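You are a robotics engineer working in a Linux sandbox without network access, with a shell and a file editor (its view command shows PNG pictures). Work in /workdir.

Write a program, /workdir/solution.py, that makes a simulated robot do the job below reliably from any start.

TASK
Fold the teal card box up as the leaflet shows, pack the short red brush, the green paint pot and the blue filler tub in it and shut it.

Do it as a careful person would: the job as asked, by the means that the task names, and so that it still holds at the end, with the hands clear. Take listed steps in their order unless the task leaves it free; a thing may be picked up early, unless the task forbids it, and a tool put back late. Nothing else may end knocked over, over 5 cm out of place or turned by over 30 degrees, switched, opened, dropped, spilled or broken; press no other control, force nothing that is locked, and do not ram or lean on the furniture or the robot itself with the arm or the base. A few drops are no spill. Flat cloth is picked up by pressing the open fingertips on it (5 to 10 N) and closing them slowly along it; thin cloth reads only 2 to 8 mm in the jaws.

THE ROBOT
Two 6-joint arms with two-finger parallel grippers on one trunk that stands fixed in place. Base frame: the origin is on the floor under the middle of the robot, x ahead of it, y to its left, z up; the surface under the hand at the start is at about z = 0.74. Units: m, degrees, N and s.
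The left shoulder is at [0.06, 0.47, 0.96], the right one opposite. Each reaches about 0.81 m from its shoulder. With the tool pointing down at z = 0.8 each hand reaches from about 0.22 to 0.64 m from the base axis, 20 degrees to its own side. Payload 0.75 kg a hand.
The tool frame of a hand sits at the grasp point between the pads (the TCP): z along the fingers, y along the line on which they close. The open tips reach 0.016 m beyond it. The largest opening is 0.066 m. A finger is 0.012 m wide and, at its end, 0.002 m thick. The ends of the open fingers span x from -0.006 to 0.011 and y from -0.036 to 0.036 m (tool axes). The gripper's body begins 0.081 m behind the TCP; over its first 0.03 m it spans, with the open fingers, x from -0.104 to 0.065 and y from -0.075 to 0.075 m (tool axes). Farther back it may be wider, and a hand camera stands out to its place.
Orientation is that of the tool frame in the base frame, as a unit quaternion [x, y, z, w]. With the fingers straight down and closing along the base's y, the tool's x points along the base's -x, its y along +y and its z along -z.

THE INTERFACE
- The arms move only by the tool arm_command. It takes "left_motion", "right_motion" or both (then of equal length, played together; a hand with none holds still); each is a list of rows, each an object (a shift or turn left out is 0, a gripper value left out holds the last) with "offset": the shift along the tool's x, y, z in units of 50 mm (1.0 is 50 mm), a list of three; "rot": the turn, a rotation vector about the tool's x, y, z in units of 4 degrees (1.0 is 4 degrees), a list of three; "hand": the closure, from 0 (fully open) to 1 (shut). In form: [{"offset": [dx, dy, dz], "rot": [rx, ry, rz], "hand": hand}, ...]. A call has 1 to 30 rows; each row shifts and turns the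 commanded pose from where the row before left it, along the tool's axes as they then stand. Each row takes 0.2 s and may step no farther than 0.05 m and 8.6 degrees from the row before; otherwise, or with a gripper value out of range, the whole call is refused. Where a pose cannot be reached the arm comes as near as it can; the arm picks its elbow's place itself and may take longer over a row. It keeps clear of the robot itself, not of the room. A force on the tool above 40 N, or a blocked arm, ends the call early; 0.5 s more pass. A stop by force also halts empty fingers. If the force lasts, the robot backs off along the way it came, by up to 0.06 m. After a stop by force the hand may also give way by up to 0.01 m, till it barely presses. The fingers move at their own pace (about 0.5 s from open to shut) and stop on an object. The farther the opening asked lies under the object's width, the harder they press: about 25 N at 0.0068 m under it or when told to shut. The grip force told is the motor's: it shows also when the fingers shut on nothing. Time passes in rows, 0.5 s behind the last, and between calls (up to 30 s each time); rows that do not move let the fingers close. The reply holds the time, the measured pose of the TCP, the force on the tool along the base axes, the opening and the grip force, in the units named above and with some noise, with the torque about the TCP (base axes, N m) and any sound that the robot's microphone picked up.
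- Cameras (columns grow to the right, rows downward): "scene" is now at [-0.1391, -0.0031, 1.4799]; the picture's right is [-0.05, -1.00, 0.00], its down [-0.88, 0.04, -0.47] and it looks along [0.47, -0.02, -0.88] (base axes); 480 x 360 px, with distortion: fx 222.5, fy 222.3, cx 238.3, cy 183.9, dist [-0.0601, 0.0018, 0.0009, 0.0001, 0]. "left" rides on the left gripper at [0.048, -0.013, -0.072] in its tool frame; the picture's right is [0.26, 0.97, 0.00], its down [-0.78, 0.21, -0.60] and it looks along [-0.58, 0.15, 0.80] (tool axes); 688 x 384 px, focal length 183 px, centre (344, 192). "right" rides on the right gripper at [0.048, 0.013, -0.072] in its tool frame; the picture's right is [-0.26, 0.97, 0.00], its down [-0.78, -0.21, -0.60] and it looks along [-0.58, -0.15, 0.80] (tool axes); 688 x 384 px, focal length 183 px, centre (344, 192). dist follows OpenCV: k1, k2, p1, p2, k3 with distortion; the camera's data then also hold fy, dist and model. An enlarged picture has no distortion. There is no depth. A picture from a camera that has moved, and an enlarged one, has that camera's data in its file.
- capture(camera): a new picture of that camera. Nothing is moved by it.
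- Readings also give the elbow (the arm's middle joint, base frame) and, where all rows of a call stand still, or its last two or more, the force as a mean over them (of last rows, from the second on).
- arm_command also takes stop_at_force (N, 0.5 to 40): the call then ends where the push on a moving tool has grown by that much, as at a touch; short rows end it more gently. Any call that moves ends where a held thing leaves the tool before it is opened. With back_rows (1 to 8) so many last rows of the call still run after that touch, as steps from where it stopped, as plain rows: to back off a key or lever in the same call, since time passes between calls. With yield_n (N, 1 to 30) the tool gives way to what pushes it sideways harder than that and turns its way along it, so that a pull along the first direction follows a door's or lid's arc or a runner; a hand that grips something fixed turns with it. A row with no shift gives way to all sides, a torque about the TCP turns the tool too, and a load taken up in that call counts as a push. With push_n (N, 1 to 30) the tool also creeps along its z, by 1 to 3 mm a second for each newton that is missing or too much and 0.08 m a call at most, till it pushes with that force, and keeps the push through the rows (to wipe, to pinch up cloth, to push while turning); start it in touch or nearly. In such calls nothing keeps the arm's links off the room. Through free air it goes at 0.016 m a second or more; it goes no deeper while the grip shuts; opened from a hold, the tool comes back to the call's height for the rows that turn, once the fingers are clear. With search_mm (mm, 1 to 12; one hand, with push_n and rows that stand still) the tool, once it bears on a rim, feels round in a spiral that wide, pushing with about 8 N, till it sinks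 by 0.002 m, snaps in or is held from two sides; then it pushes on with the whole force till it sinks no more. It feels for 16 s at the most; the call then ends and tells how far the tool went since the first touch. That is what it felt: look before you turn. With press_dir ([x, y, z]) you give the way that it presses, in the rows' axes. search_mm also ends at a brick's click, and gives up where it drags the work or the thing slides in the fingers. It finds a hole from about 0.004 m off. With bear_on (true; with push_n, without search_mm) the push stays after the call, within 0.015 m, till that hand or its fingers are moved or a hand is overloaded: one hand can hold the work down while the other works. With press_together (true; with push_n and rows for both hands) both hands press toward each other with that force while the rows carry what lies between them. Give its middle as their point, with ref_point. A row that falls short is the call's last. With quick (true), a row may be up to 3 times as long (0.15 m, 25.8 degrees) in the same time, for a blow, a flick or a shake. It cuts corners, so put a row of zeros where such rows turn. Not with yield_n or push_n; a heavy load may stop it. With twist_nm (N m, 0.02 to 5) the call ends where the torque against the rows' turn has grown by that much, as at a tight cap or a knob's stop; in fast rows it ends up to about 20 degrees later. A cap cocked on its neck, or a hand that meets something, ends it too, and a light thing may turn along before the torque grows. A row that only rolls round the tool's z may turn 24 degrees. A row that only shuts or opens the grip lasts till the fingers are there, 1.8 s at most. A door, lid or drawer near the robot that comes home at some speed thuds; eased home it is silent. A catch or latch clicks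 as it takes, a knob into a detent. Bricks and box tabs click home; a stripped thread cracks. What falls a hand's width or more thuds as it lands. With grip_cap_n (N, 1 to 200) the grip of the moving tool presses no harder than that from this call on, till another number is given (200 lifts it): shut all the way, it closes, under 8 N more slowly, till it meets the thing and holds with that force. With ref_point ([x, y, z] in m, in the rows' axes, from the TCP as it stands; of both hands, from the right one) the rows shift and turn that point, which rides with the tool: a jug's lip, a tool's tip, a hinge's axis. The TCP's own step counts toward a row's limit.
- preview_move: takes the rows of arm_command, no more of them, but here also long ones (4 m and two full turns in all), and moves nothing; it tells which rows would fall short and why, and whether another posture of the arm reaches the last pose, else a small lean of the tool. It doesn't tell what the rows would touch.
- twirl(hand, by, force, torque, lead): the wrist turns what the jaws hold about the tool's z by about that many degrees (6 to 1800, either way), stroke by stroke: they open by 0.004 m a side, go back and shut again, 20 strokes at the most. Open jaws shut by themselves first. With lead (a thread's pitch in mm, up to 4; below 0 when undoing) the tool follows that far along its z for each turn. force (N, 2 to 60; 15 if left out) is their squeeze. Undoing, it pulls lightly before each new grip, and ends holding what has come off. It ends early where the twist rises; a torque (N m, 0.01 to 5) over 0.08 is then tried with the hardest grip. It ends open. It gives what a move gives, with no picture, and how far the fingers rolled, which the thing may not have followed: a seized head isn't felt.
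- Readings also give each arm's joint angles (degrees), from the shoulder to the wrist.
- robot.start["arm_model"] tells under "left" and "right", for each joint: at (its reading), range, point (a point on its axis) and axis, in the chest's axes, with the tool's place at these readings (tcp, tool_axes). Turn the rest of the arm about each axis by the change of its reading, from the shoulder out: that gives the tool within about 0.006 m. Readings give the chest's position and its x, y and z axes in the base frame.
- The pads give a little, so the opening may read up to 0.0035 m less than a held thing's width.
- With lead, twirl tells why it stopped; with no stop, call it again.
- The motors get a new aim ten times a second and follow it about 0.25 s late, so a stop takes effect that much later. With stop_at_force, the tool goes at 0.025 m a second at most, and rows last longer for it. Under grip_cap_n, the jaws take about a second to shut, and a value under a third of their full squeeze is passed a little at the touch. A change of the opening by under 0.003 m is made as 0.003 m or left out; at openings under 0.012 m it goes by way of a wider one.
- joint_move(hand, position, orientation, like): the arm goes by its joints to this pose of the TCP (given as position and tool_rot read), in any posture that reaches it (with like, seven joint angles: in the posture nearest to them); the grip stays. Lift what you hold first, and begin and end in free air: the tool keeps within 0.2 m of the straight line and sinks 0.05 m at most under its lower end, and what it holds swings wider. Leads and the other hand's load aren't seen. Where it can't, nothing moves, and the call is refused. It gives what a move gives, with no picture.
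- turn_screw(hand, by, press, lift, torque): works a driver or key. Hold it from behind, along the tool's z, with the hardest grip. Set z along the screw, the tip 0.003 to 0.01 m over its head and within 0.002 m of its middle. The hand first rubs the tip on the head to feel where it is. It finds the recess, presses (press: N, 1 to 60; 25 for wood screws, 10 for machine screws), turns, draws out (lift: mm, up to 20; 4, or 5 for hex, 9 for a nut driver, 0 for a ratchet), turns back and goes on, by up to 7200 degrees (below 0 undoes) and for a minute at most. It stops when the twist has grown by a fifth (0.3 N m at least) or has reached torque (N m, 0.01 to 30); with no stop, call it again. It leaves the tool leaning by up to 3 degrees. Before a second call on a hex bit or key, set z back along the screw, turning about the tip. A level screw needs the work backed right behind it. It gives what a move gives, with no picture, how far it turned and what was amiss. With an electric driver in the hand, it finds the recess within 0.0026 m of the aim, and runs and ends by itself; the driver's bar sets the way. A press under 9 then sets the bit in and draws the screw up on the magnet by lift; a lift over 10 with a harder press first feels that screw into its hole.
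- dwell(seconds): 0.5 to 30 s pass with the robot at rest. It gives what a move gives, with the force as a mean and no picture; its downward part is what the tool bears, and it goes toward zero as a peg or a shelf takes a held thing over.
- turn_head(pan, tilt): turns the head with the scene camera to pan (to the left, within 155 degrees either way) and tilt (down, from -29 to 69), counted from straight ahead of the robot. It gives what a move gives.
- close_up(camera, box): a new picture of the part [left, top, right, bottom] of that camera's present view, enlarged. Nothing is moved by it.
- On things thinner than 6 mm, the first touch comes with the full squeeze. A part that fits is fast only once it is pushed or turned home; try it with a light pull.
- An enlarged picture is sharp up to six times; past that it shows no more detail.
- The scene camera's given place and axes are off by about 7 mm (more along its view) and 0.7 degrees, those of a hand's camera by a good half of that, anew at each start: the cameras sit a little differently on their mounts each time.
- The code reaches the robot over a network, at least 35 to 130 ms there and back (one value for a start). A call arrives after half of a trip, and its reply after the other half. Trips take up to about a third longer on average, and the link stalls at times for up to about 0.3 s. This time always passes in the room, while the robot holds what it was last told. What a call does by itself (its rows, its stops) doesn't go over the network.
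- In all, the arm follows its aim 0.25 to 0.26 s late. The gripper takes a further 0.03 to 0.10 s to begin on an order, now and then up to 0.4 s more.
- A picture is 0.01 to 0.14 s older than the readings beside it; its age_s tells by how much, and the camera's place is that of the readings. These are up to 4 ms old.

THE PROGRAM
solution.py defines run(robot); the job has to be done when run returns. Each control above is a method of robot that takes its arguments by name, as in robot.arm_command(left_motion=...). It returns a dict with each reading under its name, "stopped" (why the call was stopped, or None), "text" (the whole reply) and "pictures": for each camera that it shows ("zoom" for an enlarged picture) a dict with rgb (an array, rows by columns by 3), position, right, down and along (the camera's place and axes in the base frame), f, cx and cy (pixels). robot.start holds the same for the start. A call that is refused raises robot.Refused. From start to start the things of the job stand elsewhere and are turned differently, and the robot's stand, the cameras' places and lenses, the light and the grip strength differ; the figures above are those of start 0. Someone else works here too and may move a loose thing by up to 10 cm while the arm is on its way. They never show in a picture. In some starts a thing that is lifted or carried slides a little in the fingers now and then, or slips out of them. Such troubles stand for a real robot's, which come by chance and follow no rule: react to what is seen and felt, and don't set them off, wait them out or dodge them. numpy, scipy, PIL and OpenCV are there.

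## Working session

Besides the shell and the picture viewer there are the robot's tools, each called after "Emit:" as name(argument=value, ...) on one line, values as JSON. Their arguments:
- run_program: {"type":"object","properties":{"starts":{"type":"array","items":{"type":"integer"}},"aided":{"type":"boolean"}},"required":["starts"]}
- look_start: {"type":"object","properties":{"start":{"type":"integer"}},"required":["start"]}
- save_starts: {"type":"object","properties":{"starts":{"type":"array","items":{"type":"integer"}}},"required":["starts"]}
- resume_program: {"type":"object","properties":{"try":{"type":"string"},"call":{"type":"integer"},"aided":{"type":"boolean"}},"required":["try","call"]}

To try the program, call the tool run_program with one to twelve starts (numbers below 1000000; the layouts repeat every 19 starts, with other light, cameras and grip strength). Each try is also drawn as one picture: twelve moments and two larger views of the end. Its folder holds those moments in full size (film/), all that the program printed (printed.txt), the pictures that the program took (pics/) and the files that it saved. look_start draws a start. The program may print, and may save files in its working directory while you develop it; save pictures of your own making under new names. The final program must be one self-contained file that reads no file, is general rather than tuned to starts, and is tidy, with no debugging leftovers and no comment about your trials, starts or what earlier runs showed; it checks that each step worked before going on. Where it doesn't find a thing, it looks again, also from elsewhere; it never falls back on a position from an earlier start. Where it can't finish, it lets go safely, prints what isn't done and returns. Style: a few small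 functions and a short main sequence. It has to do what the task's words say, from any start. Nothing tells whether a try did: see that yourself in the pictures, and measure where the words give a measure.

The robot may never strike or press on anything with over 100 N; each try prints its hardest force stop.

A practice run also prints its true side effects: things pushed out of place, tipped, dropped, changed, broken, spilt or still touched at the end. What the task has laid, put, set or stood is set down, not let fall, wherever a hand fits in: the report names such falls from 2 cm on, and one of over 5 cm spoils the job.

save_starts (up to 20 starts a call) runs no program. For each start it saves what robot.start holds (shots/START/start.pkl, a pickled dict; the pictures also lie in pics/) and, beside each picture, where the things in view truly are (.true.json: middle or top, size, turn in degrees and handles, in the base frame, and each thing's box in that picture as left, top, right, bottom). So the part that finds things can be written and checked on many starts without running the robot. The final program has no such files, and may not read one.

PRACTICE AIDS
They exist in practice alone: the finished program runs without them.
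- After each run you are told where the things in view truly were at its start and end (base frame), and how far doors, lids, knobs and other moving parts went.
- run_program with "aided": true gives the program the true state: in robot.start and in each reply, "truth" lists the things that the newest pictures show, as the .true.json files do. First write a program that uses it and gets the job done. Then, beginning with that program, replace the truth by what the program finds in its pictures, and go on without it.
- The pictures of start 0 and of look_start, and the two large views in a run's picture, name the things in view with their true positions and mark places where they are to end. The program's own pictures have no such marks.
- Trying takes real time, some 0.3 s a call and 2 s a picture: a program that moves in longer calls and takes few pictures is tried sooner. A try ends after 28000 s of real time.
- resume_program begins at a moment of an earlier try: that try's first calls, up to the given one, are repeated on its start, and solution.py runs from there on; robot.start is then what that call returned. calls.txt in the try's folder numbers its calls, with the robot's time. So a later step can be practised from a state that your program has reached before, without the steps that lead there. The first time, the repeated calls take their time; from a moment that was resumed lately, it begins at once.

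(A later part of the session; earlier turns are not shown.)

```bash
cd /workdir && cat src/f_ops.py
```

```text
# ---------------------------------------------------------------- hand movements

class Fork:
    """Poses of an open hand astride a crease, given by one fingertip in the crease's frame."""

    def __init__(self, box, name, camera, along=0, tilt=0, finger=1):
        self.box, self.name, self.along, self.tilt, self.finger, self.sink = box, name, along, tilt, finger, 0
        self.outer = np.sign(self.frame[:3, 1] @ camera)

    @property
    def frame(self):
        return self.box.crease(self.name) @ pose((0, self.along, -self.sink))

    def at(self, x, z, lean, gap, fx=0, fz=0):
        tip = np.array([0, self.finger * self.outer * gap / 2, 0])
        floor = (2 + (gap + 2) * (self.finger < 0)) * sin(lean) + 5 * sin(self.tilt) - 0.4
        hand = pose((x, 0, max(z, floor)), turn(Y, lean) @ turn(X, -self.outer * self.tilt)) @ aim(0, -Z, self.outer * X)
        return Step(self.frame @ hand @ pose(-tip), gap, self.frame[:3, :3] @ (fx, 0, fz), tip)

    def on_edge(self, length, angle, lean, gap, inward=0, along=0, overlap=0):
        """The fingertip at the edge of a panel bent by an angle, or past the edge by an overlap."""
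        R = turn(-Y, angle)
        x, _, z = R @ (length, 0, -CARD / 2) - turn(-Y, max(angle, 90 - lean)) @ X * overlap
        fx, _, fz = R @ (-inward, 0, along)
        return self.at(x, z, lean, gap, fx, fz)

    def tip_of(self, arm):
        return apply(inv(self.frame) @ arm.T, (0, self.finger * self.outer * arm.gap / 2, 0))[::2]

    def angle_of(self, arm):
        return heading(self.tip_of(arm)) + np.degrees(CARD / 2 / np.linalg.norm(self.tip_of(arm)))


class Holder:
    """A hand that keeps the box on the table."""

    def __init__(self, arm, T, force):
        self.arm, self.T, self.force = arm, T, force

    def step(self, share=1):
        return Step(self.T, None, -share * self.force * Z)

    def against(self, arm, steps):
        """Hold against the other hand's sideways push while it takes its steps."""
        def counter(step):
            push = -0.7 * step.force * [1, 1, 0]
            lever = (apply(step.T, step.at) - self.T[:3, 3]) * [1, 1, 0]
            return Step(self.T, None, push - self.force * Z, twist=np.cross(lever, push))
        play({arm: steps, self.arm: [counter(step) for step in steps]})


class Hands(Workplace):
    """The movements that the job is made of."""

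    def hover(self, arm, T, gap):
        """Come over a pose given in the box's frame, and see that the box hasn't been moved meanwhile."""
        before = self.box.T
        arm.travel(before @ raised(T, 62 - T[2, 3]), gap)
        self.look()
        if distance(before, self.box.T) > 15:
            raise Trouble('the box has been moved')
        return self.box.T @ T

    def pin(self, arm, u, v, tilt, force=23, gap=58, swing=0):
        """Press the box down with two fingertips."""
        hand = aim((0, 0, CARD + 5 * sin(tilt)), (0, -arm.side * sin(tilt), -cos(tilt)), arm.side * X)
        T = self.hover(arm, pose((u, v, 0), turn(Z, swing)) @ hand, gap)
        holder, above = Holder(arm, T, min(force, max(23 - 2 * arm.overloads, 17))), raised(T, 15)
        arm.follow([Step(P) for P in line(arm.goal, above, 15) + line(above, T, 5)]
                   + [holder.step(share) for share in np.linspace(0, 1, 5)])
        self.rep('pinned', arm, '-')  #dev
        return holder

    def haul(self, holders, to):
        """Drag the flat blank along by the fingertips that pin it; returns how far it has lagged behind any of them."""
        paths = {}
        for holder in holders:
            poses = [P @ inv(self.box.T) @ holder.T for P in line(self.box.T, to, 10, 2)]
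            pull = 0.45 * holder.force * unit(poses[-1][:3, 3] - holder.T[:3, 3])
            holder.T = poses[-1]
            paths[holder.arm] = [Step(T, None, pull - holder.force * Z) for T in poses + poses[-1:] * 2] + [holder.step()] * 2
        play(paths)
        self.box.T = to
        self.look()
        self.rep('hauled', holders[-1].arm, '-')  #dev
        return max(distance(holder.T, self.box.T @ inv(to) @ holder.T) for holder in holders)

    def fetch(self, to):
        """Drag the blank to a station: the right hand brings it near, and it takes both to turn it."""
        yaw, holders, lag = heading(self.box.T[:3, 0]), [], 0
        if abs(self.box.T[1, 3] - to[1, 3]) > 25 or not self.box.is_at(to, 90, 4):
            spots = (np.clip(10 - 1.2 * yaw, 10, 50), -185), (50, -150), (55, -110)
            spot = max(spots, key=lambda spot: min(apply(self.box.T, (*spot, 0))[0], 285))
            holders.append(self.pin(self.R, *spot, 0, 12, 50, -yaw))
            askew = max(0, -yaw - 8)
            nearer = on_table(max(to[0, 3] + askew, 322 + 3 * askew), to[1, 3], yaw)
            if distance(self.box.T, nearer) > 25 and self.haul(holders, nearer) > 50:
                return
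        u = np.clip(470 - apply(self.box.T, 109 * Y)[0], -45, 0)
        spot = (u, 109, 25, 15) if holders else (0, 10, 33, 14)
        holders.append(self.pin(self.L, *spot, 50, -heading(self.box.T[:3, 0])))
        for _ in range(3):
            if lag < 35 and not self.box.is_at(to, 5, 2 if len(holders) > 1 else 5):
                lag += self.haul(holders, to)

    def grip_wall(self, arm, name, camera, inset=0, radius=26, along=0, tilt=0):
        x, _, z = turn(-Y, self.box.angle[name]) @ (radius, 0, inset)
        T = self.hover(arm, inv(self.box.T) @ Fork(self.box, name, camera, along, tilt).at(x, z, 0, 0).T, 30)
        arm.follow([Step(P) for P in line(arm.goal, T, 10)] + [Step(T, 0)] * 3)
        self.rep('gripped', arm, name)  #dev
        if arm.gap < 1 or arm.gap > 14:
            raise Trouble(f'the {name} is not between the fingers')
        return Holder(arm, T, 8)

    def grip_front(self):
        return self.grip_wall(self.L, 'front wall', -X, 3.3, 20)

    def slide(self, grip, to):
        """Move the box by the wall that is gripped."""
        T = to @ inv(self.box.T) @ grip.T
        grip.arm.follow([grip.step(0)] + [Step(P) for P in line(grip.T, T, 12, 3)] + [Step(T)] * 2)
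        grip.T, self.box.T = T, to

    def break_in(self, holder, arm, fork):
        """Lift a flat panel a little by friction: the fingertip pushes on its edge and carries it up."""
        def lifting(angle, share=1, reach=0):
            return fork.on_edge(length + reach, angle, 8, 62, push * share, min(0.5 + angle / 30, 1) * share * 250 / length)

        def caught():
            return np.linalg.norm(fork.tip_of(arm)) > length - 9
        length = extent(fork.name)
        fork.sink = 7 * (apply(fork.frame, length * X)[0] < self.near - 8)
        for push in 17.5, 19, 20.5, 22:
            arm.go(fork.at(length + 8, 22, 8, 62).T)
            holder.against(arm, [fork.at(length + x, z, 8, 62, -inward, -down) for x, z, inward, down in keyed(
                (8, 18, 0, 0), (4, 8, 4, 0, 0), (1, 8, 0, 0, 1), (2, 8, 0, 0, 6), (5, 0, 0, 7, 6), (4, 0, 0, push, 4))])
            self.rep('touch', arm, fork.name)  #dev
            holder.against(arm, [lifting(angle) for angle in range(2, 22, 3)])
            self.rep(f'up {fork.angle_of(arm):.0f} {fork.tip_of(arm)}', arm, fork.name)  #dev
            top = 20
            for wanted, most in (23, 12), (20, 6):
                if caught():
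                    start, top = top, top + np.clip(wanted - np.degrees((fork.tip_of(arm)[1] - 0.7) / length), 0, most)
                    holder.against(arm, [lifting(*key) for key in keyed((start,), (4, top), (3, top))])
                    self.rep(f'more {top:.0f} {fork.tip_of(arm)}', arm, fork.name)  #dev
            self.rep(f'held {fork.angle_of(arm):.0f} {fork.tip_of(arm)}', arm, fork.name)  #dev
            self.box.angle[fork.name] = 8 * caught()
            holder.against(arm, [lifting(top, *key) for key in keyed((0.5, 0), (2, 0, 2), (2, 0, 14))])
            self.look(20)
            self.rep('off', arm, fork.name)  #dev
            if self.box.angle[fork.name]:
                return
        raise Trouble('the fingertip slips off the edge')

    def sweep(self, holder, arm, fork, top, overlap, lean, hold):
        """Get a fingertip under a panel's edge, fold the panel over, and hold it there while the crease sets."""
        length = extent(fork.name)

        def behind(angle, along):
            return fork.on_edge(length, angle, lean, 24, 0, along, overlap)
        arm.go(fork.at(length + 8, 6, 8, 60).T, gap=60, step=8)
        holder.against(arm, [fork.at(x, 0, 8, 60, -inward, -down) for x, inward, down in
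                             keyed((length + 8, 0, 1), (2, length + 7, 0, 3), (4, length - 3, 9, 2))])
        self.rep('under', arm, fork.name)  #dev
        holder.against(arm, [fork.on_edge(length, *key) for key in keyed(
            (12, 8, 60, 11, 3, 6), (4, 30, 8, 60, 7, 4, overlap), (4, 55, 10, 50, 2, 4, overlap),
            (5, 85, 14, 36, 0, 4.5, overlap), (10, top - 4, lean, 24, 0, 6, overlap))])
        self.box.angle[fork.name] = aimed = top - 4
        self.look(20)
        self.rep(f'top {fork.angle_of(arm):.0f}/{top:.0f}', arm, fork.name)  #dev
        for _ in range(3):
            if abs(top - fork.angle_of(arm)) > 2:
                aimed += np.clip(top - fork.angle_of(arm), -8, 12)
                holder.against(arm, [behind(aimed, 6)] * 2)
                self.rep(f'top {fork.angle_of(arm):.0f}', arm, fork.name)  #dev
        self.robot.dwell(seconds=hold)
        holder.against(arm, [behind(*key) for key in keyed((top, 5), (7, 0.55 * top, 0))])
        arm.go(raised(arm.goal, 40))
        self.box.angle[fork.name] = 0.665 * (top - 11)

    def fold_ear(self, arm, name, radius, top=143):
        """Push an ear round its upright crease with one fingertip, low down so that its wall stays upright."""
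        fork = Fork(self.box, PANELS[name][0], arm.side * Y, tilt=15)
        hinge = self.box.crease(name)[:3, 3] * [1, 1, 0] + (TABLE + 11) * Z
        inward, forward = -fork.frame[:3, 0], self.box.crease(name)[:3, 0]
        hand = fork.at(0, 0, 4, 0).T[:3, :3]
        finger = np.array([(a * (5 + 0.3 * s), b * fork.outer * (2 + 0.38 * s), -s)
                           for a in (1, -1) for b in (0, 1) for s in (0, 28)]) @ hand.T

        def behind(angle, gap, clear, force):
            along, normal = forward * cos(angle) + inward * sin(angle), inward * cos(angle) - forward * sin(angle)
            tip = hinge + min(radius, radius + 0.47 * angle) * along - normal * ((finger @ normal).max() + CARD / 2 + clear)
            at = fork.outer * gap / 2 * Y
            return Step(pose(tip, hand) @ pose(-at), gap, force * normal, at)
        arm.travel(behind(-55, 62, 2, 0).T, 62)
        arm.follow([behind(*key) for key in keyed((-55, 62, 2, 0), (5, -10, 62, 0, 0.5), (6, 40, 44, 0, 1.2),
                                                  (6, 90, 30, 0, 1), (7, top, 24, 0, 1.5))])
        self.rep('top', arm, name, PANELS[name][0])  #dev
        self.robot.dwell(seconds=7)
        arm.follow([behind(*key) for key in keyed((top, 24, 0, 1), (7, 75, 24, 3, 0))])
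        arm.go(raised(arm.goal, 45))
        self.box.angle[name] = 0.665 * (top - 11)

    def slip_under(self, grip, arm, fork, length, depth, tipping):
        """Tip the box by the wall that is gripped, and put a fingertip under the edge that rises."""
        level, steps = self.box.T, [fork.at(x, 3, 40, 62) for x in np.linspace(length + 14, length - depth, 6)]
        arm.travel(steps[0].T, 62)
        self.slide(grip, level @ tipping)
        self.rep('tipped', grip.arm, fork.name)  #dev
        arm.follow(steps)
        self.slide(grip, level)
        self.rep('under', arm, fork.name)  #dev

    def stand_up(self, holder, arm, fork, length, overlap, hold, top, rest):
        """Raise a wall by the far edge of the panels that hang on it, pushing lightly so that they stay straight."""
        rows, lift = int(length / 25) + 2, 250 / length
        holder.against(arm, [fork.on_edge(length, angle, lean, 62, *more) for angle, lean, *more in keyed(
            (700 / length, 40, 1, 0.5 * lift, overlap), (rows, 25, 40, 0.7 * lift, lift, overlap),
            (rows, 50, 40, 0, 0.7 * lift, overlap), (rows + 3, top, 25, 0, lift, 24))])
        self.rep('stand', arm, fork.name)  #dev
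        self.robot.dwell(seconds=hold)
        holder.against(arm, [fork.on_edge(length, angle, 25, 62, 0, *more) for angle, *more in
                             keyed((top, lift, 24), (rows, rest, 0, 10), (3, rest, 0, -12), (2, rest + 4, 0, -25))])
        self.box.angle[fork.name] = 42

    def roll_over(self, holder, arm, fork):
        """Stand the front wall up and roll its inner wall over the ears, one finger leading and one backing the wall."""
        def rolled(wall, top, bend, radius, lean, gap, force):
            R = turn(-Y, wall + bend)
            hinge = turn(-Y, wall) @ (45.3 * X + turn(-Y, top) @ X * 6.7)
            (x, _, z), (fx, _, fz) = hinge + R @ (radius, 0, -CARD / 2 - 2 * max(sin(wall + bend), 0)), R @ Z * force
            return fork.at(x, z, lean, max(gap, (2 - x) / cos(lean)), min(fx, 0), fz)
        wall = self.box.angle['front wall']
        if self.box.angle['inner wall'] > 20:
            keys = (wall, 40, 90, 36, 40, 62, 0), (9, 90, 70, 100, 30, 20, 42, 3)
            arm.travel(rolled(*keys[0]).T, 62, height=110)
        else:
            keys = ((wall - 4, 0, 0, 40, 20, 30, 0), (4, wall + 13, 0, 0, 36, 20, 40, 0.5), (7, 90, 0, 0, 36, 20, 60, 3),
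                    (7, 90, 30, 45, 34, 20, 51, 6), (6, 90, 55, 80, 24, 20, 44, 8))
            arm.travel(fork.at(97 * cos(wall) + 16, 97 * sin(wall) - 9, 20, 30).T, 30, height=120)
        self.box.angle.update({'wall top': 80, 'inner wall': 100})
        holder.against(arm, [rolled(*key) for key in keyed(
            *keys, (5, 90, 90, 100, 12, 20, 20, 14), (8, 90, 95, 105, 12, 20, 20, 14), (6, 90, 95, 115, 33, 16, 20, 6),
            (4, 90, 95, 135, 35, 6, 20, 5), (4, 90, 95, 150, 38, 0, 20, 5))])
        self.rep(f'rolled {fork.tip_of(arm)}', arm, *FRONT)  #dev

    def click_home(self, holder, arm, fork):
        """Squeeze the inner wall against the front wall, and rock it downward until its tabs click into their slots."""
        def closing(x, z, lean, down, opening=1):
            step = fork.at(x, z, lean, (1.6 - x) * cos(lean) - (47 - z) * sin(min(lean, 0)), 0, -down)
            step.gap *= opening
            return step
        arm.clicks = 0
        holder.against(arm, [closing(*key) for key in keyed((-27, 11, 0, 3), (3, -22, 8, -5, 2), (3, -15, 6, -6, 1), (3, -7, 6, 2, 2))]
                       + [closing(-7, 6, 2, 2, 0)] * 4)
        self.rep(f'squeezed {fork.tip_of(arm)} {arm.grip}', arm, *FRONT)  #dev
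        for lean, down in (-10, 12), (-14, 14), (-18, 16), (-18, 20):
            if not arm.clicks:
                arm.follow([closing(-7, 6, *key, 0) for key in keyed((4, 4), (3, 2, down), (8, lean, down), (4, 0, 8))])
                self.rep(f'rocked {lean}', arm, *FRONT)  #dev
        gap = 30 if arm.clicks else 66
        arm.follow([fork.at(-3 - opening / 2, z, 0, opening) for z, opening in keyed((9, 9), (4, 12, gap), (5, 90, gap))])
        self.rep('out', arm, *FRONT)  #dev
        self.box.angle['front wall'] = 90 if arm.clicks else 50

    def astride(self, arm, wall, lid, reach, u, down=0, squeeze=0):
        """One fingertip on the lid, u from its middle, and the other lower down beside the wing on that side."""
        out, tilt = -arm.side, (-4 if arm.side > 0 else np.interp(wall + lid, (90, 155), (50, 38)))
        top = self.box.T @ pose((0, -86.5, CARD / 2), turn(X, 180 - wall)) @ pose(45 * Y, turn(X, -lid))
        slant, lean = turn(X, wall + lid + tilt - 180), turn(Y, out * 22)
        R = lean @ slant if arm.side > 0 else slant @ lean
        hand = pose((out * u, reach, CARD / 2 + 5 * abs(slant[1, 2])), R) @ aim(0, -Z, X) @ pose(out * 33 * Y)
        return Step(top @ hand, 66, top[:3, :3] @ (-out * squeeze, 0, -down), out * 33 * Y * np.sign(squeeze - 0.1))

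    def press_lid(self, arms, *keys):
        """Take hands astride the lid through keys of its angle, their u, their push and their squeeze."""
        play({arm: [self.astride(arm, 90, lid, 100, *more) for lid, *more in keyed(*keys)] for arm in arms})
        self.box.angle.update({'back wall': 90, 'lid': keyed(*keys)[-1][0]})
        self.rep(f'lid {keys[-1]}', arms[-1], *LID)  #dev

    def swing_lid(self, holder):
        """Stand the back wall up by the lid, and bring the lid forward until its wings are just over the sides."""
        R, wall, lid = self.R, self.box.angle['back wall'] - 12, min(self.box.angle['lid'], 34)
        steps = [self.astride(R, *key) for key in keyed(
            (wall, lid, 190, 52, 0), (3, wall, lid, 150, 52, 0), (5, max(60, wall), lid, 145, 52, 0.5),
            (6, 90, lid, 130, 52, 1.5), (7, 90, 34, 100, 52, 2.5))]
        R.travel(steps[0].T, 66, height=150)
        holder.against(R, steps)
        holder.arm.withdraw()
        self.box.angle.update({'back wall': 90, 'lid': 35})
        self.rep('swung', R, *LID)  #dev

    def tuck_wings(self):
        """Squeeze the wings together with both hands, and lower the lid until they are between the sides."""
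        L, R = self.L, self.R
        L.go(pose((0, 90, 20)) @ L.goal)
        self.look(20)
        ready = self.astride(L, 90, 31, 100, 54).T
        L.travel(pose((0, 160, 60)) @ ready, 66, height=200)
        L.go(pose((0, -5, 60)) @ ready, ready)
        self.press_lid((L, R), (34, 53, 1, 0), (2, 35, 44, 1, 0), (8, 38, 18, 1, 11), (1, 38, 18, 1, 11))
        span = (apply(R.T, 33 * Y) - apply(L.T, -33 * Y)) @ self.box.T[:3, 0]
        print('span', span)  #dev
        if span > 163:
            raise Trouble('the wings have not gone in')
        self.box.angle.update({'far wing': 112, 'near wing': 112})
        self.look(30)
        self.press_lid((L, R), (38, 18, 1, 11), (6, 62, 18, 2, 9), (1, 62, 18, 2, 9), (4, 64, 36, 2, 0))
        L.go(pose((-10, 0, 70)) @ L.goal, pose((-10, 160, 90)) @ L.goal)
        self.box.angle.update({'far wing': 88, 'near wing': 88})
        pic = self.look(40)
        for wing in 'far wing', 'near wing':
            measure(pic, self.box, wing, range(0, 76, 5), 400)
            if self.box.angle[wing] < 80:
                raise Trouble(f'the {wing} is outside')

    def tuck_flap(self):
        """Push the flap back with the left fingertips while the right hand presses the lid home."""
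        def prongs(v, z, push=0):
            return Step(self.box.T @ aim((0, v, z), (0, -sin(40), -cos(40)), -X), 50, -push * self.box.T[:3, 1])
        L, R = self.L, self.R
        L.travel(prongs(135, 62).T, 50, height=110)
        self.press_lid([R], (self.box.angle['lid'], 36, 2), (3, 73, 36, 3))
        self.look(30)
        L.follow([prongs(*key) for key in keyed((125, 60, 0), (3, 92, 59, 0), (4, 78.5, 59, 1.5))])
        self.rep('prongs', L, *LID)  #dev
        self.snap('prongs', (0, 50, 50), 40)  #dev
        self.press_lid([R], (73, 36, 3), (4, 80, 36, 4))
        L.follow([prongs(*key) for key in keyed((78.5, 59), (2, 92, 63), (3, 140, 75))])
        self.press_lid([R], (80, 36, 4), (4, 90, 36, 4))
        self.robot.dwell(seconds=8)
        self.press_lid([R], (90, 36, 4), (3, 90, 38, 0), (4, 82, 42, 0))
        R.go(pose((-30, -50, 60)) @ R.goal)
        self.box.angle.update({'lid': 91, 'flap': 90})

    def grasp(self, thing, farthest):
        """A thing's pose, turned as the left hand best takes it, and how far that hand leans to keep its wrist near."""
        walls = apply(self.box.T, rim(PANELS['base'][3])[:, :3])[:, :2]
        near = [(other.spine(other.T), other.width / 2) for other in self.things if other is not thing] + [(walls, 5)]

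        def cost(choice):
            T, nod = choice
            room = min(np.linalg.norm(thing.low_parts(T, nod) - points, axis=-1).min() - radius for points, radius in near)
            return 5 * self.L.overreach(T @ thing.hold(nod)) - min(room, 22) + abs(heading(T[:3, 0])) / 20 + nod / 3
        yaws = [(heading(thing.T[:3, 0]) + 110) % 180 - 110] if thing.long else range(-100, 61, 20)
        nods = np.interp(max(thing.T[0, 3], farthest), (380, 480), (0, 20)), 28, 38
        return min([(on_table(*thing.T[:2, 3], yaw), nod) for yaw in yaws for nod in nods], key=cost)

    def reach_for(self, thing, farthest):
        """Bring the open left hand over a thing, following it if it has been moved."""
        confirmed = False
        for _ in range(6):
            T, nod = self.grasp(thing, farthest)
            self.L.travel(raised(T @ pose(-1.5 * nod * thing.long * X) @ thing.hold(nod), 55), 66)
            seen = thing.find(self.L.picture(), T[:2, 3], 170)
            print('hand sees', thing.name, None if seen is None else difference(thing.T, seen)[[0, 1, 5]], 'yaw', heading(T[:3, 0]), 'nod', nod)  #dev
            if seen is not None:
                swung, thing.T = (heading(seen[:3, 0]) - heading(T[:3, 0]) + 90) % 180 - 90, seen
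                if distance(T, seen) < 15 and abs(swung * thing.long) < 15:
                    return pose(seen[:3, 3], turn(Z, swung * thing.long) @ T[:3, :3]), nod
            elif confirmed:
                return T, nod
            else:
                self.clear_hands()
                self.find(thing)
                confirmed = distance(T, thing.T) < 8
        raise Trouble(f'the {thing.name} does not stay put')

    def carry(self, thing, T, nod, to):
        """Pick a thing up, take it along just over what is in between, and set it down."""
        def holding():
            return thing.width - 12 < L.gap < thing.width + 3
        L, start, end, box = self.L, T @ thing.hold(nod), to @ thing.hold(nod), self.box.T
        into_box = to[2, 3] > TABLE + 1
        height = 51 if into_box else 42
        L.go(raised(start, 45), start, gap=thing.opening, step=12)
        L.follow([Step(start, 0)] * 4)
        self.rep('grip', L, '-')  #dev
        try:
            if holding():
                L.go(raised(start, height), raised(end, height), step=20)
            if holding() and into_box:
                self.look()
                L.go(raised(self.box.T @ inv(box) @ end, height))
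        finally:
            if holding():
                spot = raised(L.goal, end[2, 3] - L.goal[2, 3])
                L.follow([Step(P) for P in line(L.goal, raised(spot, 8), 15) + line(raised(spot, 8), spot, 3)])
            thing.set_down = holding()
            self.rep('down', L, '-')  #dev
            L.follow([Step(L.goal, thing.width + 14)] * 3 + [Step(raised(L.goal, h)) for h in (5, 15, 35, 55)])


FRONT = ('front wall', 'wall top', 'inner wall', 'far front ear', 'near front ear', 'far side', 'near side')  #dev
LID = ('back wall', 'lid', 'flap', 'far wing', 'near wing')  #dev
```

```bash
cd /workdir && cat src/g_job.py src/x_dev.py; cat mk; cat sub.py
```

```text
# ---------------------------------------------------------------- the job

# Where the box stands for a step: the least x, the least distance from the table's near edge, y and yaw.
STATIONS = {'far side': (322, 85, -70, -5), 'near side': (394, 148, -70, -5), 'front': (355, 90, -25, -5),
            'back': (362, 90, 10, 0), 'far wing': (330, 85, 85, 0), 'near wing': (381, 135, 95, 0),
            'flap': (381, 135, 95, 0), 'packing': (345, 88, 10, 0), 'lid': (335, 72, -42, -14)}

# How a panel is folded up from the table: the left hand's pin, the right hand's fork and sweep, the angle
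# at which the panel is to rest, and the least that will do.
FOLDS = {'far side': ((-15, -5, 33), (-Y, -60, 16), (12, 20, 10), 88, 82),
         'near side': ((25, 55, 33), (-Y, 0, 8), (12, 20, 10), 88, 82),
         'far wing': ((0, -198, 31), (-Y, -50, 16), (10, 14, 4), 62, 45),
         'near wing': ((10, -196, 31), (-Y, 50, 8), (10, 14, 4), 62, 45),
         'flap': ((13, -178, 30), (-X, 0, 0), (10, 20, 10), 86, 72)}

# Postures over the blank in which the hands' cameras are used: u, v, height, lean, nod and yaw.
VIEWS = [(0, 30, 70, 25, 10, 0), (0, 50, 90, 20, 10, -70), (0, 30, 60, 0, 0, 0), (40, 30, 90, 20, 0, 70), (0, 20, 90, 10, -20, 0)]


class Job(Hands):
    def station(self, name):
        """Where a step is done; a near panel that is to be lifted ends either well on the table or well past its edge."""
        least, margin, y, yaw = STATIONS[name]
        overhangs = margin > 100 and least < self.near + margin - 32
        return on_table(least if overhangs else max(least, self.near + margin), y, yaw)

    def bring(self, name):
        """Move the box to a station, by a wall if it has one."""
        to = self.station(name)
        for reach, swing in (12, 4), (16, 6), (20, 7), (25, 8), (25, 8):
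            self.look()
            if self.box.is_at(to, reach, swing) and self.box.T[0, 3] > to[0, 3] - 0.6 * reach:
                return
            if self.box.angle['front wall'] > 80:
                self.slide(self.grip_front(), to)
            elif self.box.angle['near side'] > 80:
                self.slide(self.grip_wall(self.R, 'near side', -Y), to)
            else:
                self.fetch(to)
            self.clear_hands()
        raise Trouble('the box has not come along')

    def in_the_way(self, thing, T, margin=0):
        """Whether a thing stands where the box comes to be, or the hand that works at its front."""
        (x, y), radius = thing.spine(T).T, thing.width / 2 + margin
        in_lane = abs(x - self.station('front')[0, 3] - 12) < 30 + radius
        return (y - radius < 196 + 1.3 * thing.height * in_lane).any()

    def parking(self, thing, slot, nod):
        """The free place out of the way that is nearest to a slot."""
        def free(T):
            spine, radius, others = thing.spine(T), thing.width / 2, [other for other in self.things if other is not thing]
            gaps = [(spine[:, None] - other.spine(other.T)) / (radius + other.width / 2 + np.array([8, 26])) for other in others]
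            gaps += [(spine - other.low_parts(other.T)) / (radius + 18) for other in others if other.long]
            return (spine[0, 0] - radius > self.near + 12 and T[1, 3] + radius < self.left - 12
                    and min(np.linalg.norm(gap, axis=-1).min() for gap in gaps) > 1 and not self.in_the_way(thing, T, 6))
        places = [on_table(x, y) for x in np.arange(max(274, 258 + 1.5 * nod), self.near + 300, 6) for y in range(200, 440, 6)]
        for T in sorted(places, key=lambda T: (T[0, 3] > self.near + 260, distance(T, slot))):
            if free(T):
                return T
        raise Trouble(f'there is no room for the {thing.name}')

    def park(self, thing):
        def act():
            slot = on_table(max(367, self.near + 135) + 2.55 * thing.place[0], min(self.left - 40, 265))
            T, nod = self.reach_for(thing, slot[0, 3])
            self.carry(thing, T, nod, self.parking(thing, slot, nod))

        def done():
            self.find(*self.things)
            return not self.in_the_way(thing, thing.T)
        self.ensure(f'putting the {thing.name} aside', act, done)

    def prepare(self, station):
        """Put aside what is in the way, and bring the box to a station."""
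        self.find(*self.things)
        for _ in range(6):
            blocking = [thing for thing in self.things if self.in_the_way(thing, thing.T)]
            if blocking:
                self.park(max(blocking, key=lambda thing: (max(thing.T[1, 3], 150), -thing.place[0])))
        self.bring(station)

    def get_ready(self):
        def again():
            self.prepare('far side')
            self.calibrate(VIEWS[1:] + VIEWS[:1], 6)
        self.get_bearings()
        self.ensure('locating the hands', lambda: self.calibrate(VIEWS, 2), lambda: self.L.views and self.R.views)
        self.ensure('laying the blank ready', again, lambda: min(len(self.L.views), len(self.R.views)) >= 4)

    def fold(self, name):
        """Fold a panel up from the table."""
        pin, (camera, along, tilt), sweep, wanted, least = FOLDS[name]
        top = wanted / 0.665 + 11

        def act():
            nonlocal top
            self.prepare(name)
            holder, fork = self.pin(self.L, *pin), Fork(self.box, name, camera, along, min(tilt, 8))
            self.R.travel(fork.at(extent(name) + 8, 25, 8, 62).T, 62)
            if self.box.angle[name] < 30:
                self.break_in(holder, self.R, fork)
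            elif self.box.angle[name] > wanted - 25:
                top = min(top + (wanted - self.box.angle[name]) / 0.665, 162)
            self.sweep(holder, self.R, Fork(self.box, name, camera, along, tilt), top, *sweep)

        def done():
            if 'wing' not in name:
                return self.inspect(*family(name)) >= least
            self.look()
            self.R.travel(Fork(self.box, name, camera, 0, 10).at(45, 70, 0, 66).T, 66)
            measure(self.R.picture(), self.box, name, range(0, 91, 3), 0)
            self.measured([name])  #dev
            self.clear_hands()
            return self.box.angle[name] >= least
        self.ensure(f'folding the {name} up', act, done)

    def fold_ears(self, end):
        ears = [f'{where} {end} ear' for where in (FAR, NEAR)]

        def unfolded():
            return [ear for ear in ears if self.box.angle[ear] < 72]

        def act():
            self.prepare(end)
            if end == 'front':
                self.pin(self.R, 0, -66, 28, 20, 40)
            else:
                self.L.follow([self.grip_front().step()])
            for ear in unfolded():
                self.look(20)
                self.fold_ear(*((self.L, ear, 46) if end == 'front' else (self.R, ear, 40)))

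        def done():
            self.inspect(*ears)
            return not unfolded()
        self.ensure(f'folding the {end} ears in', act, done)

    def fold_front(self):
        def lift():
            self.prepare('front')
            fork = Fork(self.box, 'front wall', -X)
            self.L.travel(fork.at(111, 40, 40, 62).T, 62)
            self.slip_under(self.grip_wall(self.R, 'near side', -Y), self.L, fork, 97, 8, about((100, 0, 0), Y, 9))
            self.R.withdraw()
            self.stand_up(self.pin(self.R, 0, -66, 28, 20, 40), self.L, fork, 97, 12, 3, 90, 38)

        def roll():
            self.prepare('front')
            holder, fork = self.pin(self.R, 0, -66, 28, 20, 40), Fork(self.box, 'front wall', -X, finger=-1)
            self.roll_over(holder, self.L, fork)
            self.click_home(holder, self.L, fork)
        self.ensure('raising the front wall', lift, lambda: self.inspect('front wall') >= 25)
        self.ensure('rolling the front wall over the ears', roll, lambda: self.inspect('front wall') >= 82)

    def raise_back(self):
        def act():
            self.prepare('packing')
            grip, fork = self.grip_front(), Fork(self.box, 'back wall', -X)
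            self.slip_under(grip, self.R, fork, 210, 14, about((0, 88, 0), -X, 5.3))
            self.stand_up(grip, self.R, fork, 210, 18, 8, 98, 55)
        self.ensure('raising the back wall', act, lambda: self.inspect('back wall') >= 30)

    def pack(self, thing):
        def place():
            return self.box.T @ pose((*thing.place, CARD))

        def act():
            self.bring('packing')
            self.find(*self.things)
            self.carry(thing, *self.reach_for(thing, 0), place())

        def done():
            self.look()
            self.find(thing)
            return thing.set_down and distance(thing.T, place()) < 14
        thing.set_down = False
        self.ensure(f'packing the {thing.name}', act, done)

    def shut(self):
        def act():
            if self.box.angle['lid'] < 55:
                grip = self.grip_wall(self.L, 'far side', -Y, 0, 30, 46, -30)
                self.slide(grip, self.station('lid'))
                self.look(30)
                self.swing_lid(grip)
                self.tuck_wings()
            else:
                self.R.travel(self.astride(self.R, 90, self.box.angle['lid'] - 10, 100, 36).T, 66, height=150)
            self.tuck_flap()

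        def done():
            self.robot.dwell(seconds=10)
            self.inspect('lid', 'back wall', 'lid')
            return self.box.angle['back wall'] + self.box.angle['lid'] >= 176
        self.ensure('shutting the lid', act, done, 3)


def work(job):
    job.get_ready()
    job.fold('far side')
    job.fold('near side')
    job.fold_ears('front')
    job.fold_front()
    job.fold_ears('back')
    for name in 'far wing', 'near wing', 'flap':
        job.fold(name)
    job.raise_back()
    for thing in job.things:
        job.pack(thing)
    job.shut()


def run(robot):
    try:
        work(Job(robot))
    except (Trouble, robot.Refused) as trouble:
        print(f'Not done: {trouble}, and all that comes after it.')
# ================= dev helpers
import pickle, base64, zlib
np.set_printoptions(precision=1,suppress=True,linewidth=200)
OUT=[]
def print(*a): OUT.append(' '.join(f'{x:.1f}' if isinstance(x,float) else str(x) for x in a)+'\n')
class Rec:
    def __init__(s,robot): s.r=robot; s.start=robot.start; s.Refused=robot.Refused; s.log=[]; s.truth={t['name']:t for t in robot.start.get('truth',[])}; s.fresh=list(s.truth); s.n=0; s.tag=''; s.time=0
    def __getattr__(s,f):
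        def g(**k):
            r=getattr(s.r,f)(**k); s.n+=1; s.time=r.get('time_s',s.time)
            if r.get('truth'): s.truth.update({t['name']:t for t in r['truth']}); s.fresh=[t['name'] for t in r['truth']]
            d={a:b for a,b in r.items() if a!='pictures'}; d['pictures']={c:{a:b for a,b in p.items() if a!='rgb'} for c,p in r.get('pictures',{}).items()}; d['tag']=s.tag
            s.log.append((s.n,f,k,d))
            if r.get('stopped'): print('STOPPED',s.n,r['stopped'])
            extra=[l for l in r.get('text','').split('\n') if l and not l.startswith(('left_','right_','time_s','chest','head pan')) and 'joints allow' not in l and 'stops so far' not in l]
            if extra and f not in('capture','close_up'): print('TEXT',s.n,' '.join(extra)[:300])
            return r
        return g
TRUE={n:'teal card box '+n.replace('far','left').replace('near','right').replace('wing','lid wing').replace('flap','lid flap') for n in list(PANELS)[1:]}
SHORT=dict(zip(list(PANELS)[1:],'F T I B L FL fS fF fB fW nS nF nB nW'.split()))
MARKS={'side':((86.5,0),(109.1,0)),'front ear':((109.8,83.4),(109,112)),'back ear':((109.8,-83),(109,-108.5)),'wing':((81.8,-213.3),(99.3,-216)),'front wall':((0,86.6),(0,109.5)),'wall top':((0,131.8),(0,135.3)),'inner wall':((0,138.5),(0,160.7)),'back wall':((0,-86.5),(0,-109.1)),'lid':((0,-131.4),(0,-213))}
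def true_box(truth,fresh=None,flat=True):
    b=Box(np.eye(4)); P=[[0,0,1.4]]; Q=[truth['teal card box']['centre']]
    for n,t in TRUE.items():
        if t in truth: b.angle[n]=truth[t]['now']
    if fresh and TRUE['back wall'] not in fresh and TRUE['lid'] in fresh:
        t=truth['teal card box']; p=apply(inv(on_table(*np.array(t['centre'][:2])*1000,t['yaw']+180)),np.array(truth[TRUE['lid']]['centre'])*1000); b.angle['back wall']=heading((-86.5-p[1],p[2]-1.4))-0.65*b.angle['lid']
    for n,t in TRUE.items():
        m=MARKS.get(n.replace('far ','').replace('near ',''))
        if m and t in (fresh or truth) and ('wing' not in n or b.angle['back wall']<1) and all(TRUE[p] in (fresh or truth) for p in [PANELS[n][0]] if p!='base'):
            for (u,v),key in zip(m,('pivot','centre')): P.append(apply(b.panel(n),(u*(-1 if 'near' in n else 1),v,1.4))); Q.append(truth[t][key])
    P,Q=np.array(P),np.array(Q)*1000
    if len(P)<4:
        t=truth['teal card box']; b.T=on_table(Q[0,0],Q[0,1],t['yaw']+180); return b
    U,_,V=np.linalg.svd((Q-Q.mean(0)).T@(P-P.mean(0))); R=U@np.diag([1,1,np.linalg.det(U@V)])@V
    b.T=pose(Q.mean(0)-R@P.mean(0),R)
    if flat: b.T=on_table(b.T[0,3],b.T[1,3],heading(R[:,0]))
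    return b
def est_force(a):
    qc=a.solve(a.command,a.q)[0]; sag,play=a.slack(a.q); F,p,ax=a.chain(a.q); w=1/(play*STIFFNESS)
    return np.linalg.lstsq(np.cross(ax,F[:3,3]-p)/1000*w[:,None],STIFFNESS*(qc+sag-a.q-play*a.lead)*w,rcond=None)[0]
ITEM={'red brush':'short red brush','blue tub':'blue filler tub','green pot':'green paint pot'}
class Halt(Exception): pass
class Dev(Job):
    def __init__(s,robot):
        rec=Rec(robot); s.skip=s.count=s.depth=0; s.gauge=None
        if RESUME:
            st=pickle.loads(zlib.decompress(base64.b64decode(RESUME))); rec.n=st['n']; rec.truth={**st['truth'],**rec.truth}
            def make(C,d): o=C.__new__(C); o.__dict__.update(d); return o
            s.__dict__.update(st['job']); s.robot=rec; s.L,s.R=(make(Arm,{**st[k],'robot':rec}) for k in 'LR'); s.box=make(Box,st['box']); s.wide=make(Picture,{**st['wide'],'teal':np.zeros((360,480))})
            s.things=things()
            for t,d in zip(s.things,st['things']): t.__dict__.update(d)
            s.skip=st['count']
            for a in s.L,s.R:
                was=a.told; a.read(robot.start)
                if distance(was,a.told)>3: print('DIVERGED',a.name); a.aimed=a.q; a.lose_command()
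        else: Job.__init__(s,rec)
    def get_bearings(s):
        if not s.skip: Job.get_bearings(s); s.gauge=None
    def ensure(s,what,act,done,tries=5):
        if s.depth==0:
            s.count+=1
            if s.count<=s.skip: return
            if s.count>STOP: raise Halt
        print('  '*s.depth+'==',s.count,what,'t',s.robot.time); s.depth+=1; s.robot.tag=f'{s.count}'
        try: Job.ensure(s,what,act,done,min(tries,TRIES))
        finally: s.depth-=1
        if s.depth==0: s.mark()
    def mark(s):
        s.robot.dwell(seconds=0.5)
        st=dict(n=s.robot.n,truth=s.robot.truth,count=s.count,job={k:getattr(s,k) for k in ('correction','near','left','gauge')},box=s.box.__dict__,things=[dict(T=t.T,set_down=t.set_down) for t in s.things],wide={k:getattr(s.wide,k) for k in ('T','f','c','k')},**{k:{x:y for x,y in a.__dict__.items() if x!='robot'} for a,k in ((s.L,'L'),(s.R,'R'))})
        pickle.dump(st,open(f'ck_{s.count}.pkl','wb'))
    def true(s,flat=True): return true_box(s.robot.truth,s.robot.fresh,flat) if 'teal card box' in s.robot.truth else None
    def seen(s,before):
        b=s.true()
        if b is None: return
        if s.gauge is None: s.gauge=b.T@inv(s.box.T)
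        d=difference(b.T,s.gauge@s.box.T)[[0,1,5]]
        if abs(d).max()>5.5 or distance(before,s.box.T)>15: print(f'[{s.robot.n}] look err',d,'moved',difference(before,s.box.T)[[0,1,5]])
    def measured(s,names):
        b=s.true(); print(f'[{s.robot.n}] measured',' '.join(f"{SHORT[n]}={s.box.angle[n]:.0f}"+(f"({b.angle[n]:.0f})" if b else '') for n in dict.fromkeys(names)),'at',s.box.T[:2,3],heading(s.box.T[:3,0]))
    def found(s,t):
        q=s.robot.truth.get(ITEM[t.name])
        if q and s.gauge is not None:
            d=(s.gauge@t.T)[:2,3]-np.array(q['centre'][:2])*1000
            if abs(d).max()>9: print(f'[{s.robot.n}] find err',t.name,d)
    def state(s,*ks):
        b=s.true(False)
        if b is None: return ''
        return f"box {b.T[:3,3]-[0,0,TABLE]} {rotvec(b.T[:3,:3])} "+' '.join(f"{SHORT[n]}={a:.0f}"+('' if TRUE[n] in s.robot.fresh else '?') for n,a in b.angle.items() if (n in ks if ks else abs(a)>1))
    def rep(s,tag,a,*ks): print(f'[{s.robot.n}] .',tag,s.state(*ks),'| gap',a.gap,'err',s.box.T[:3,:3].T@difference(a.goal,a.T)[:3],'F',(s.box.T[:3,:3].T@est_force(a)).round())
    def snap(s,tag,P=(0,0,20),w=50):
        if not SNAPS: return
        old,s.robot.tag=s.robot.tag,tag; u,v=s.wide.pixel(apply(s.box.T,P))
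        s.robot.close_up(camera='scene',box=[int(u-w),int(v-w*.75),int(u+w),int(v+w*.75)]); s.robot.tag=old
SNAPS=True; TRIES=3
def run(robot):
    d=Dev(robot)
    try: work(d); print('ALL DONE',d.state())
    except Halt: pass
    except Exception:
        import traceback; print(traceback.format_exc()[-900:])
    finally:
        print('end t',d.robot.time,'calls',d.robot.n)
        pickle.dump((d.robot.start,d.robot.log),open('log.pkl','wb'))
        open('out.txt','w').write(''.join(OUT))
#!/usr/bin/env python3
# mk STOP [runprefix stage]  |  mk final
import sys,glob,base64,zlib,pickle,py_compile,re
files=sorted(glob.glob('/workdir/src/*.py'))
if sys.argv[1]=='final':
    s=''.join(l for f in files if 'x_dev' not in f for l in open(f) if not l.rstrip().endswith('#dev')); s=re.sub(r'\n{4,}','\n\n\n',s)
else:
    s=''.join(open(f).read() for f in files); r=None
    if len(sys.argv)>2:
        f=sorted(glob.glob(f'/workdir/runs/{sys.argv[2]}*/ck_{sys.argv[3]}.pkl'))[-1]; b=open(f,'rb').read(); r=base64.b64encode(zlib.compress(b)).decode(); print(f.split('/')[-2],'call',pickle.loads(b)['n'])
    s+=f'\nSTOP={int(sys.argv[1])}\nRESUME={r!r}\n'
open('/workdir/solution.py','w').write(s); py_compile.compile('/workdir/solution.py',doraise=True)
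def sub(p,*pairs):
    p='/workdir/src/'+p+'.py'; s=open(p).read()
    for a,b in pairs:
        assert s.count(a)==1,(s.count(a),a); s=s.replace(a,b)
    open(p,'w').write(s)
def cut(p,a,b,new):
    p='/workdir/src/'+p+'.py'; s=open(p).read(); assert s.count(a)==1,a; i=s.index(a); j=s.index(b,i); open(p,'w').write(s[:i]+new+s[j:])
```

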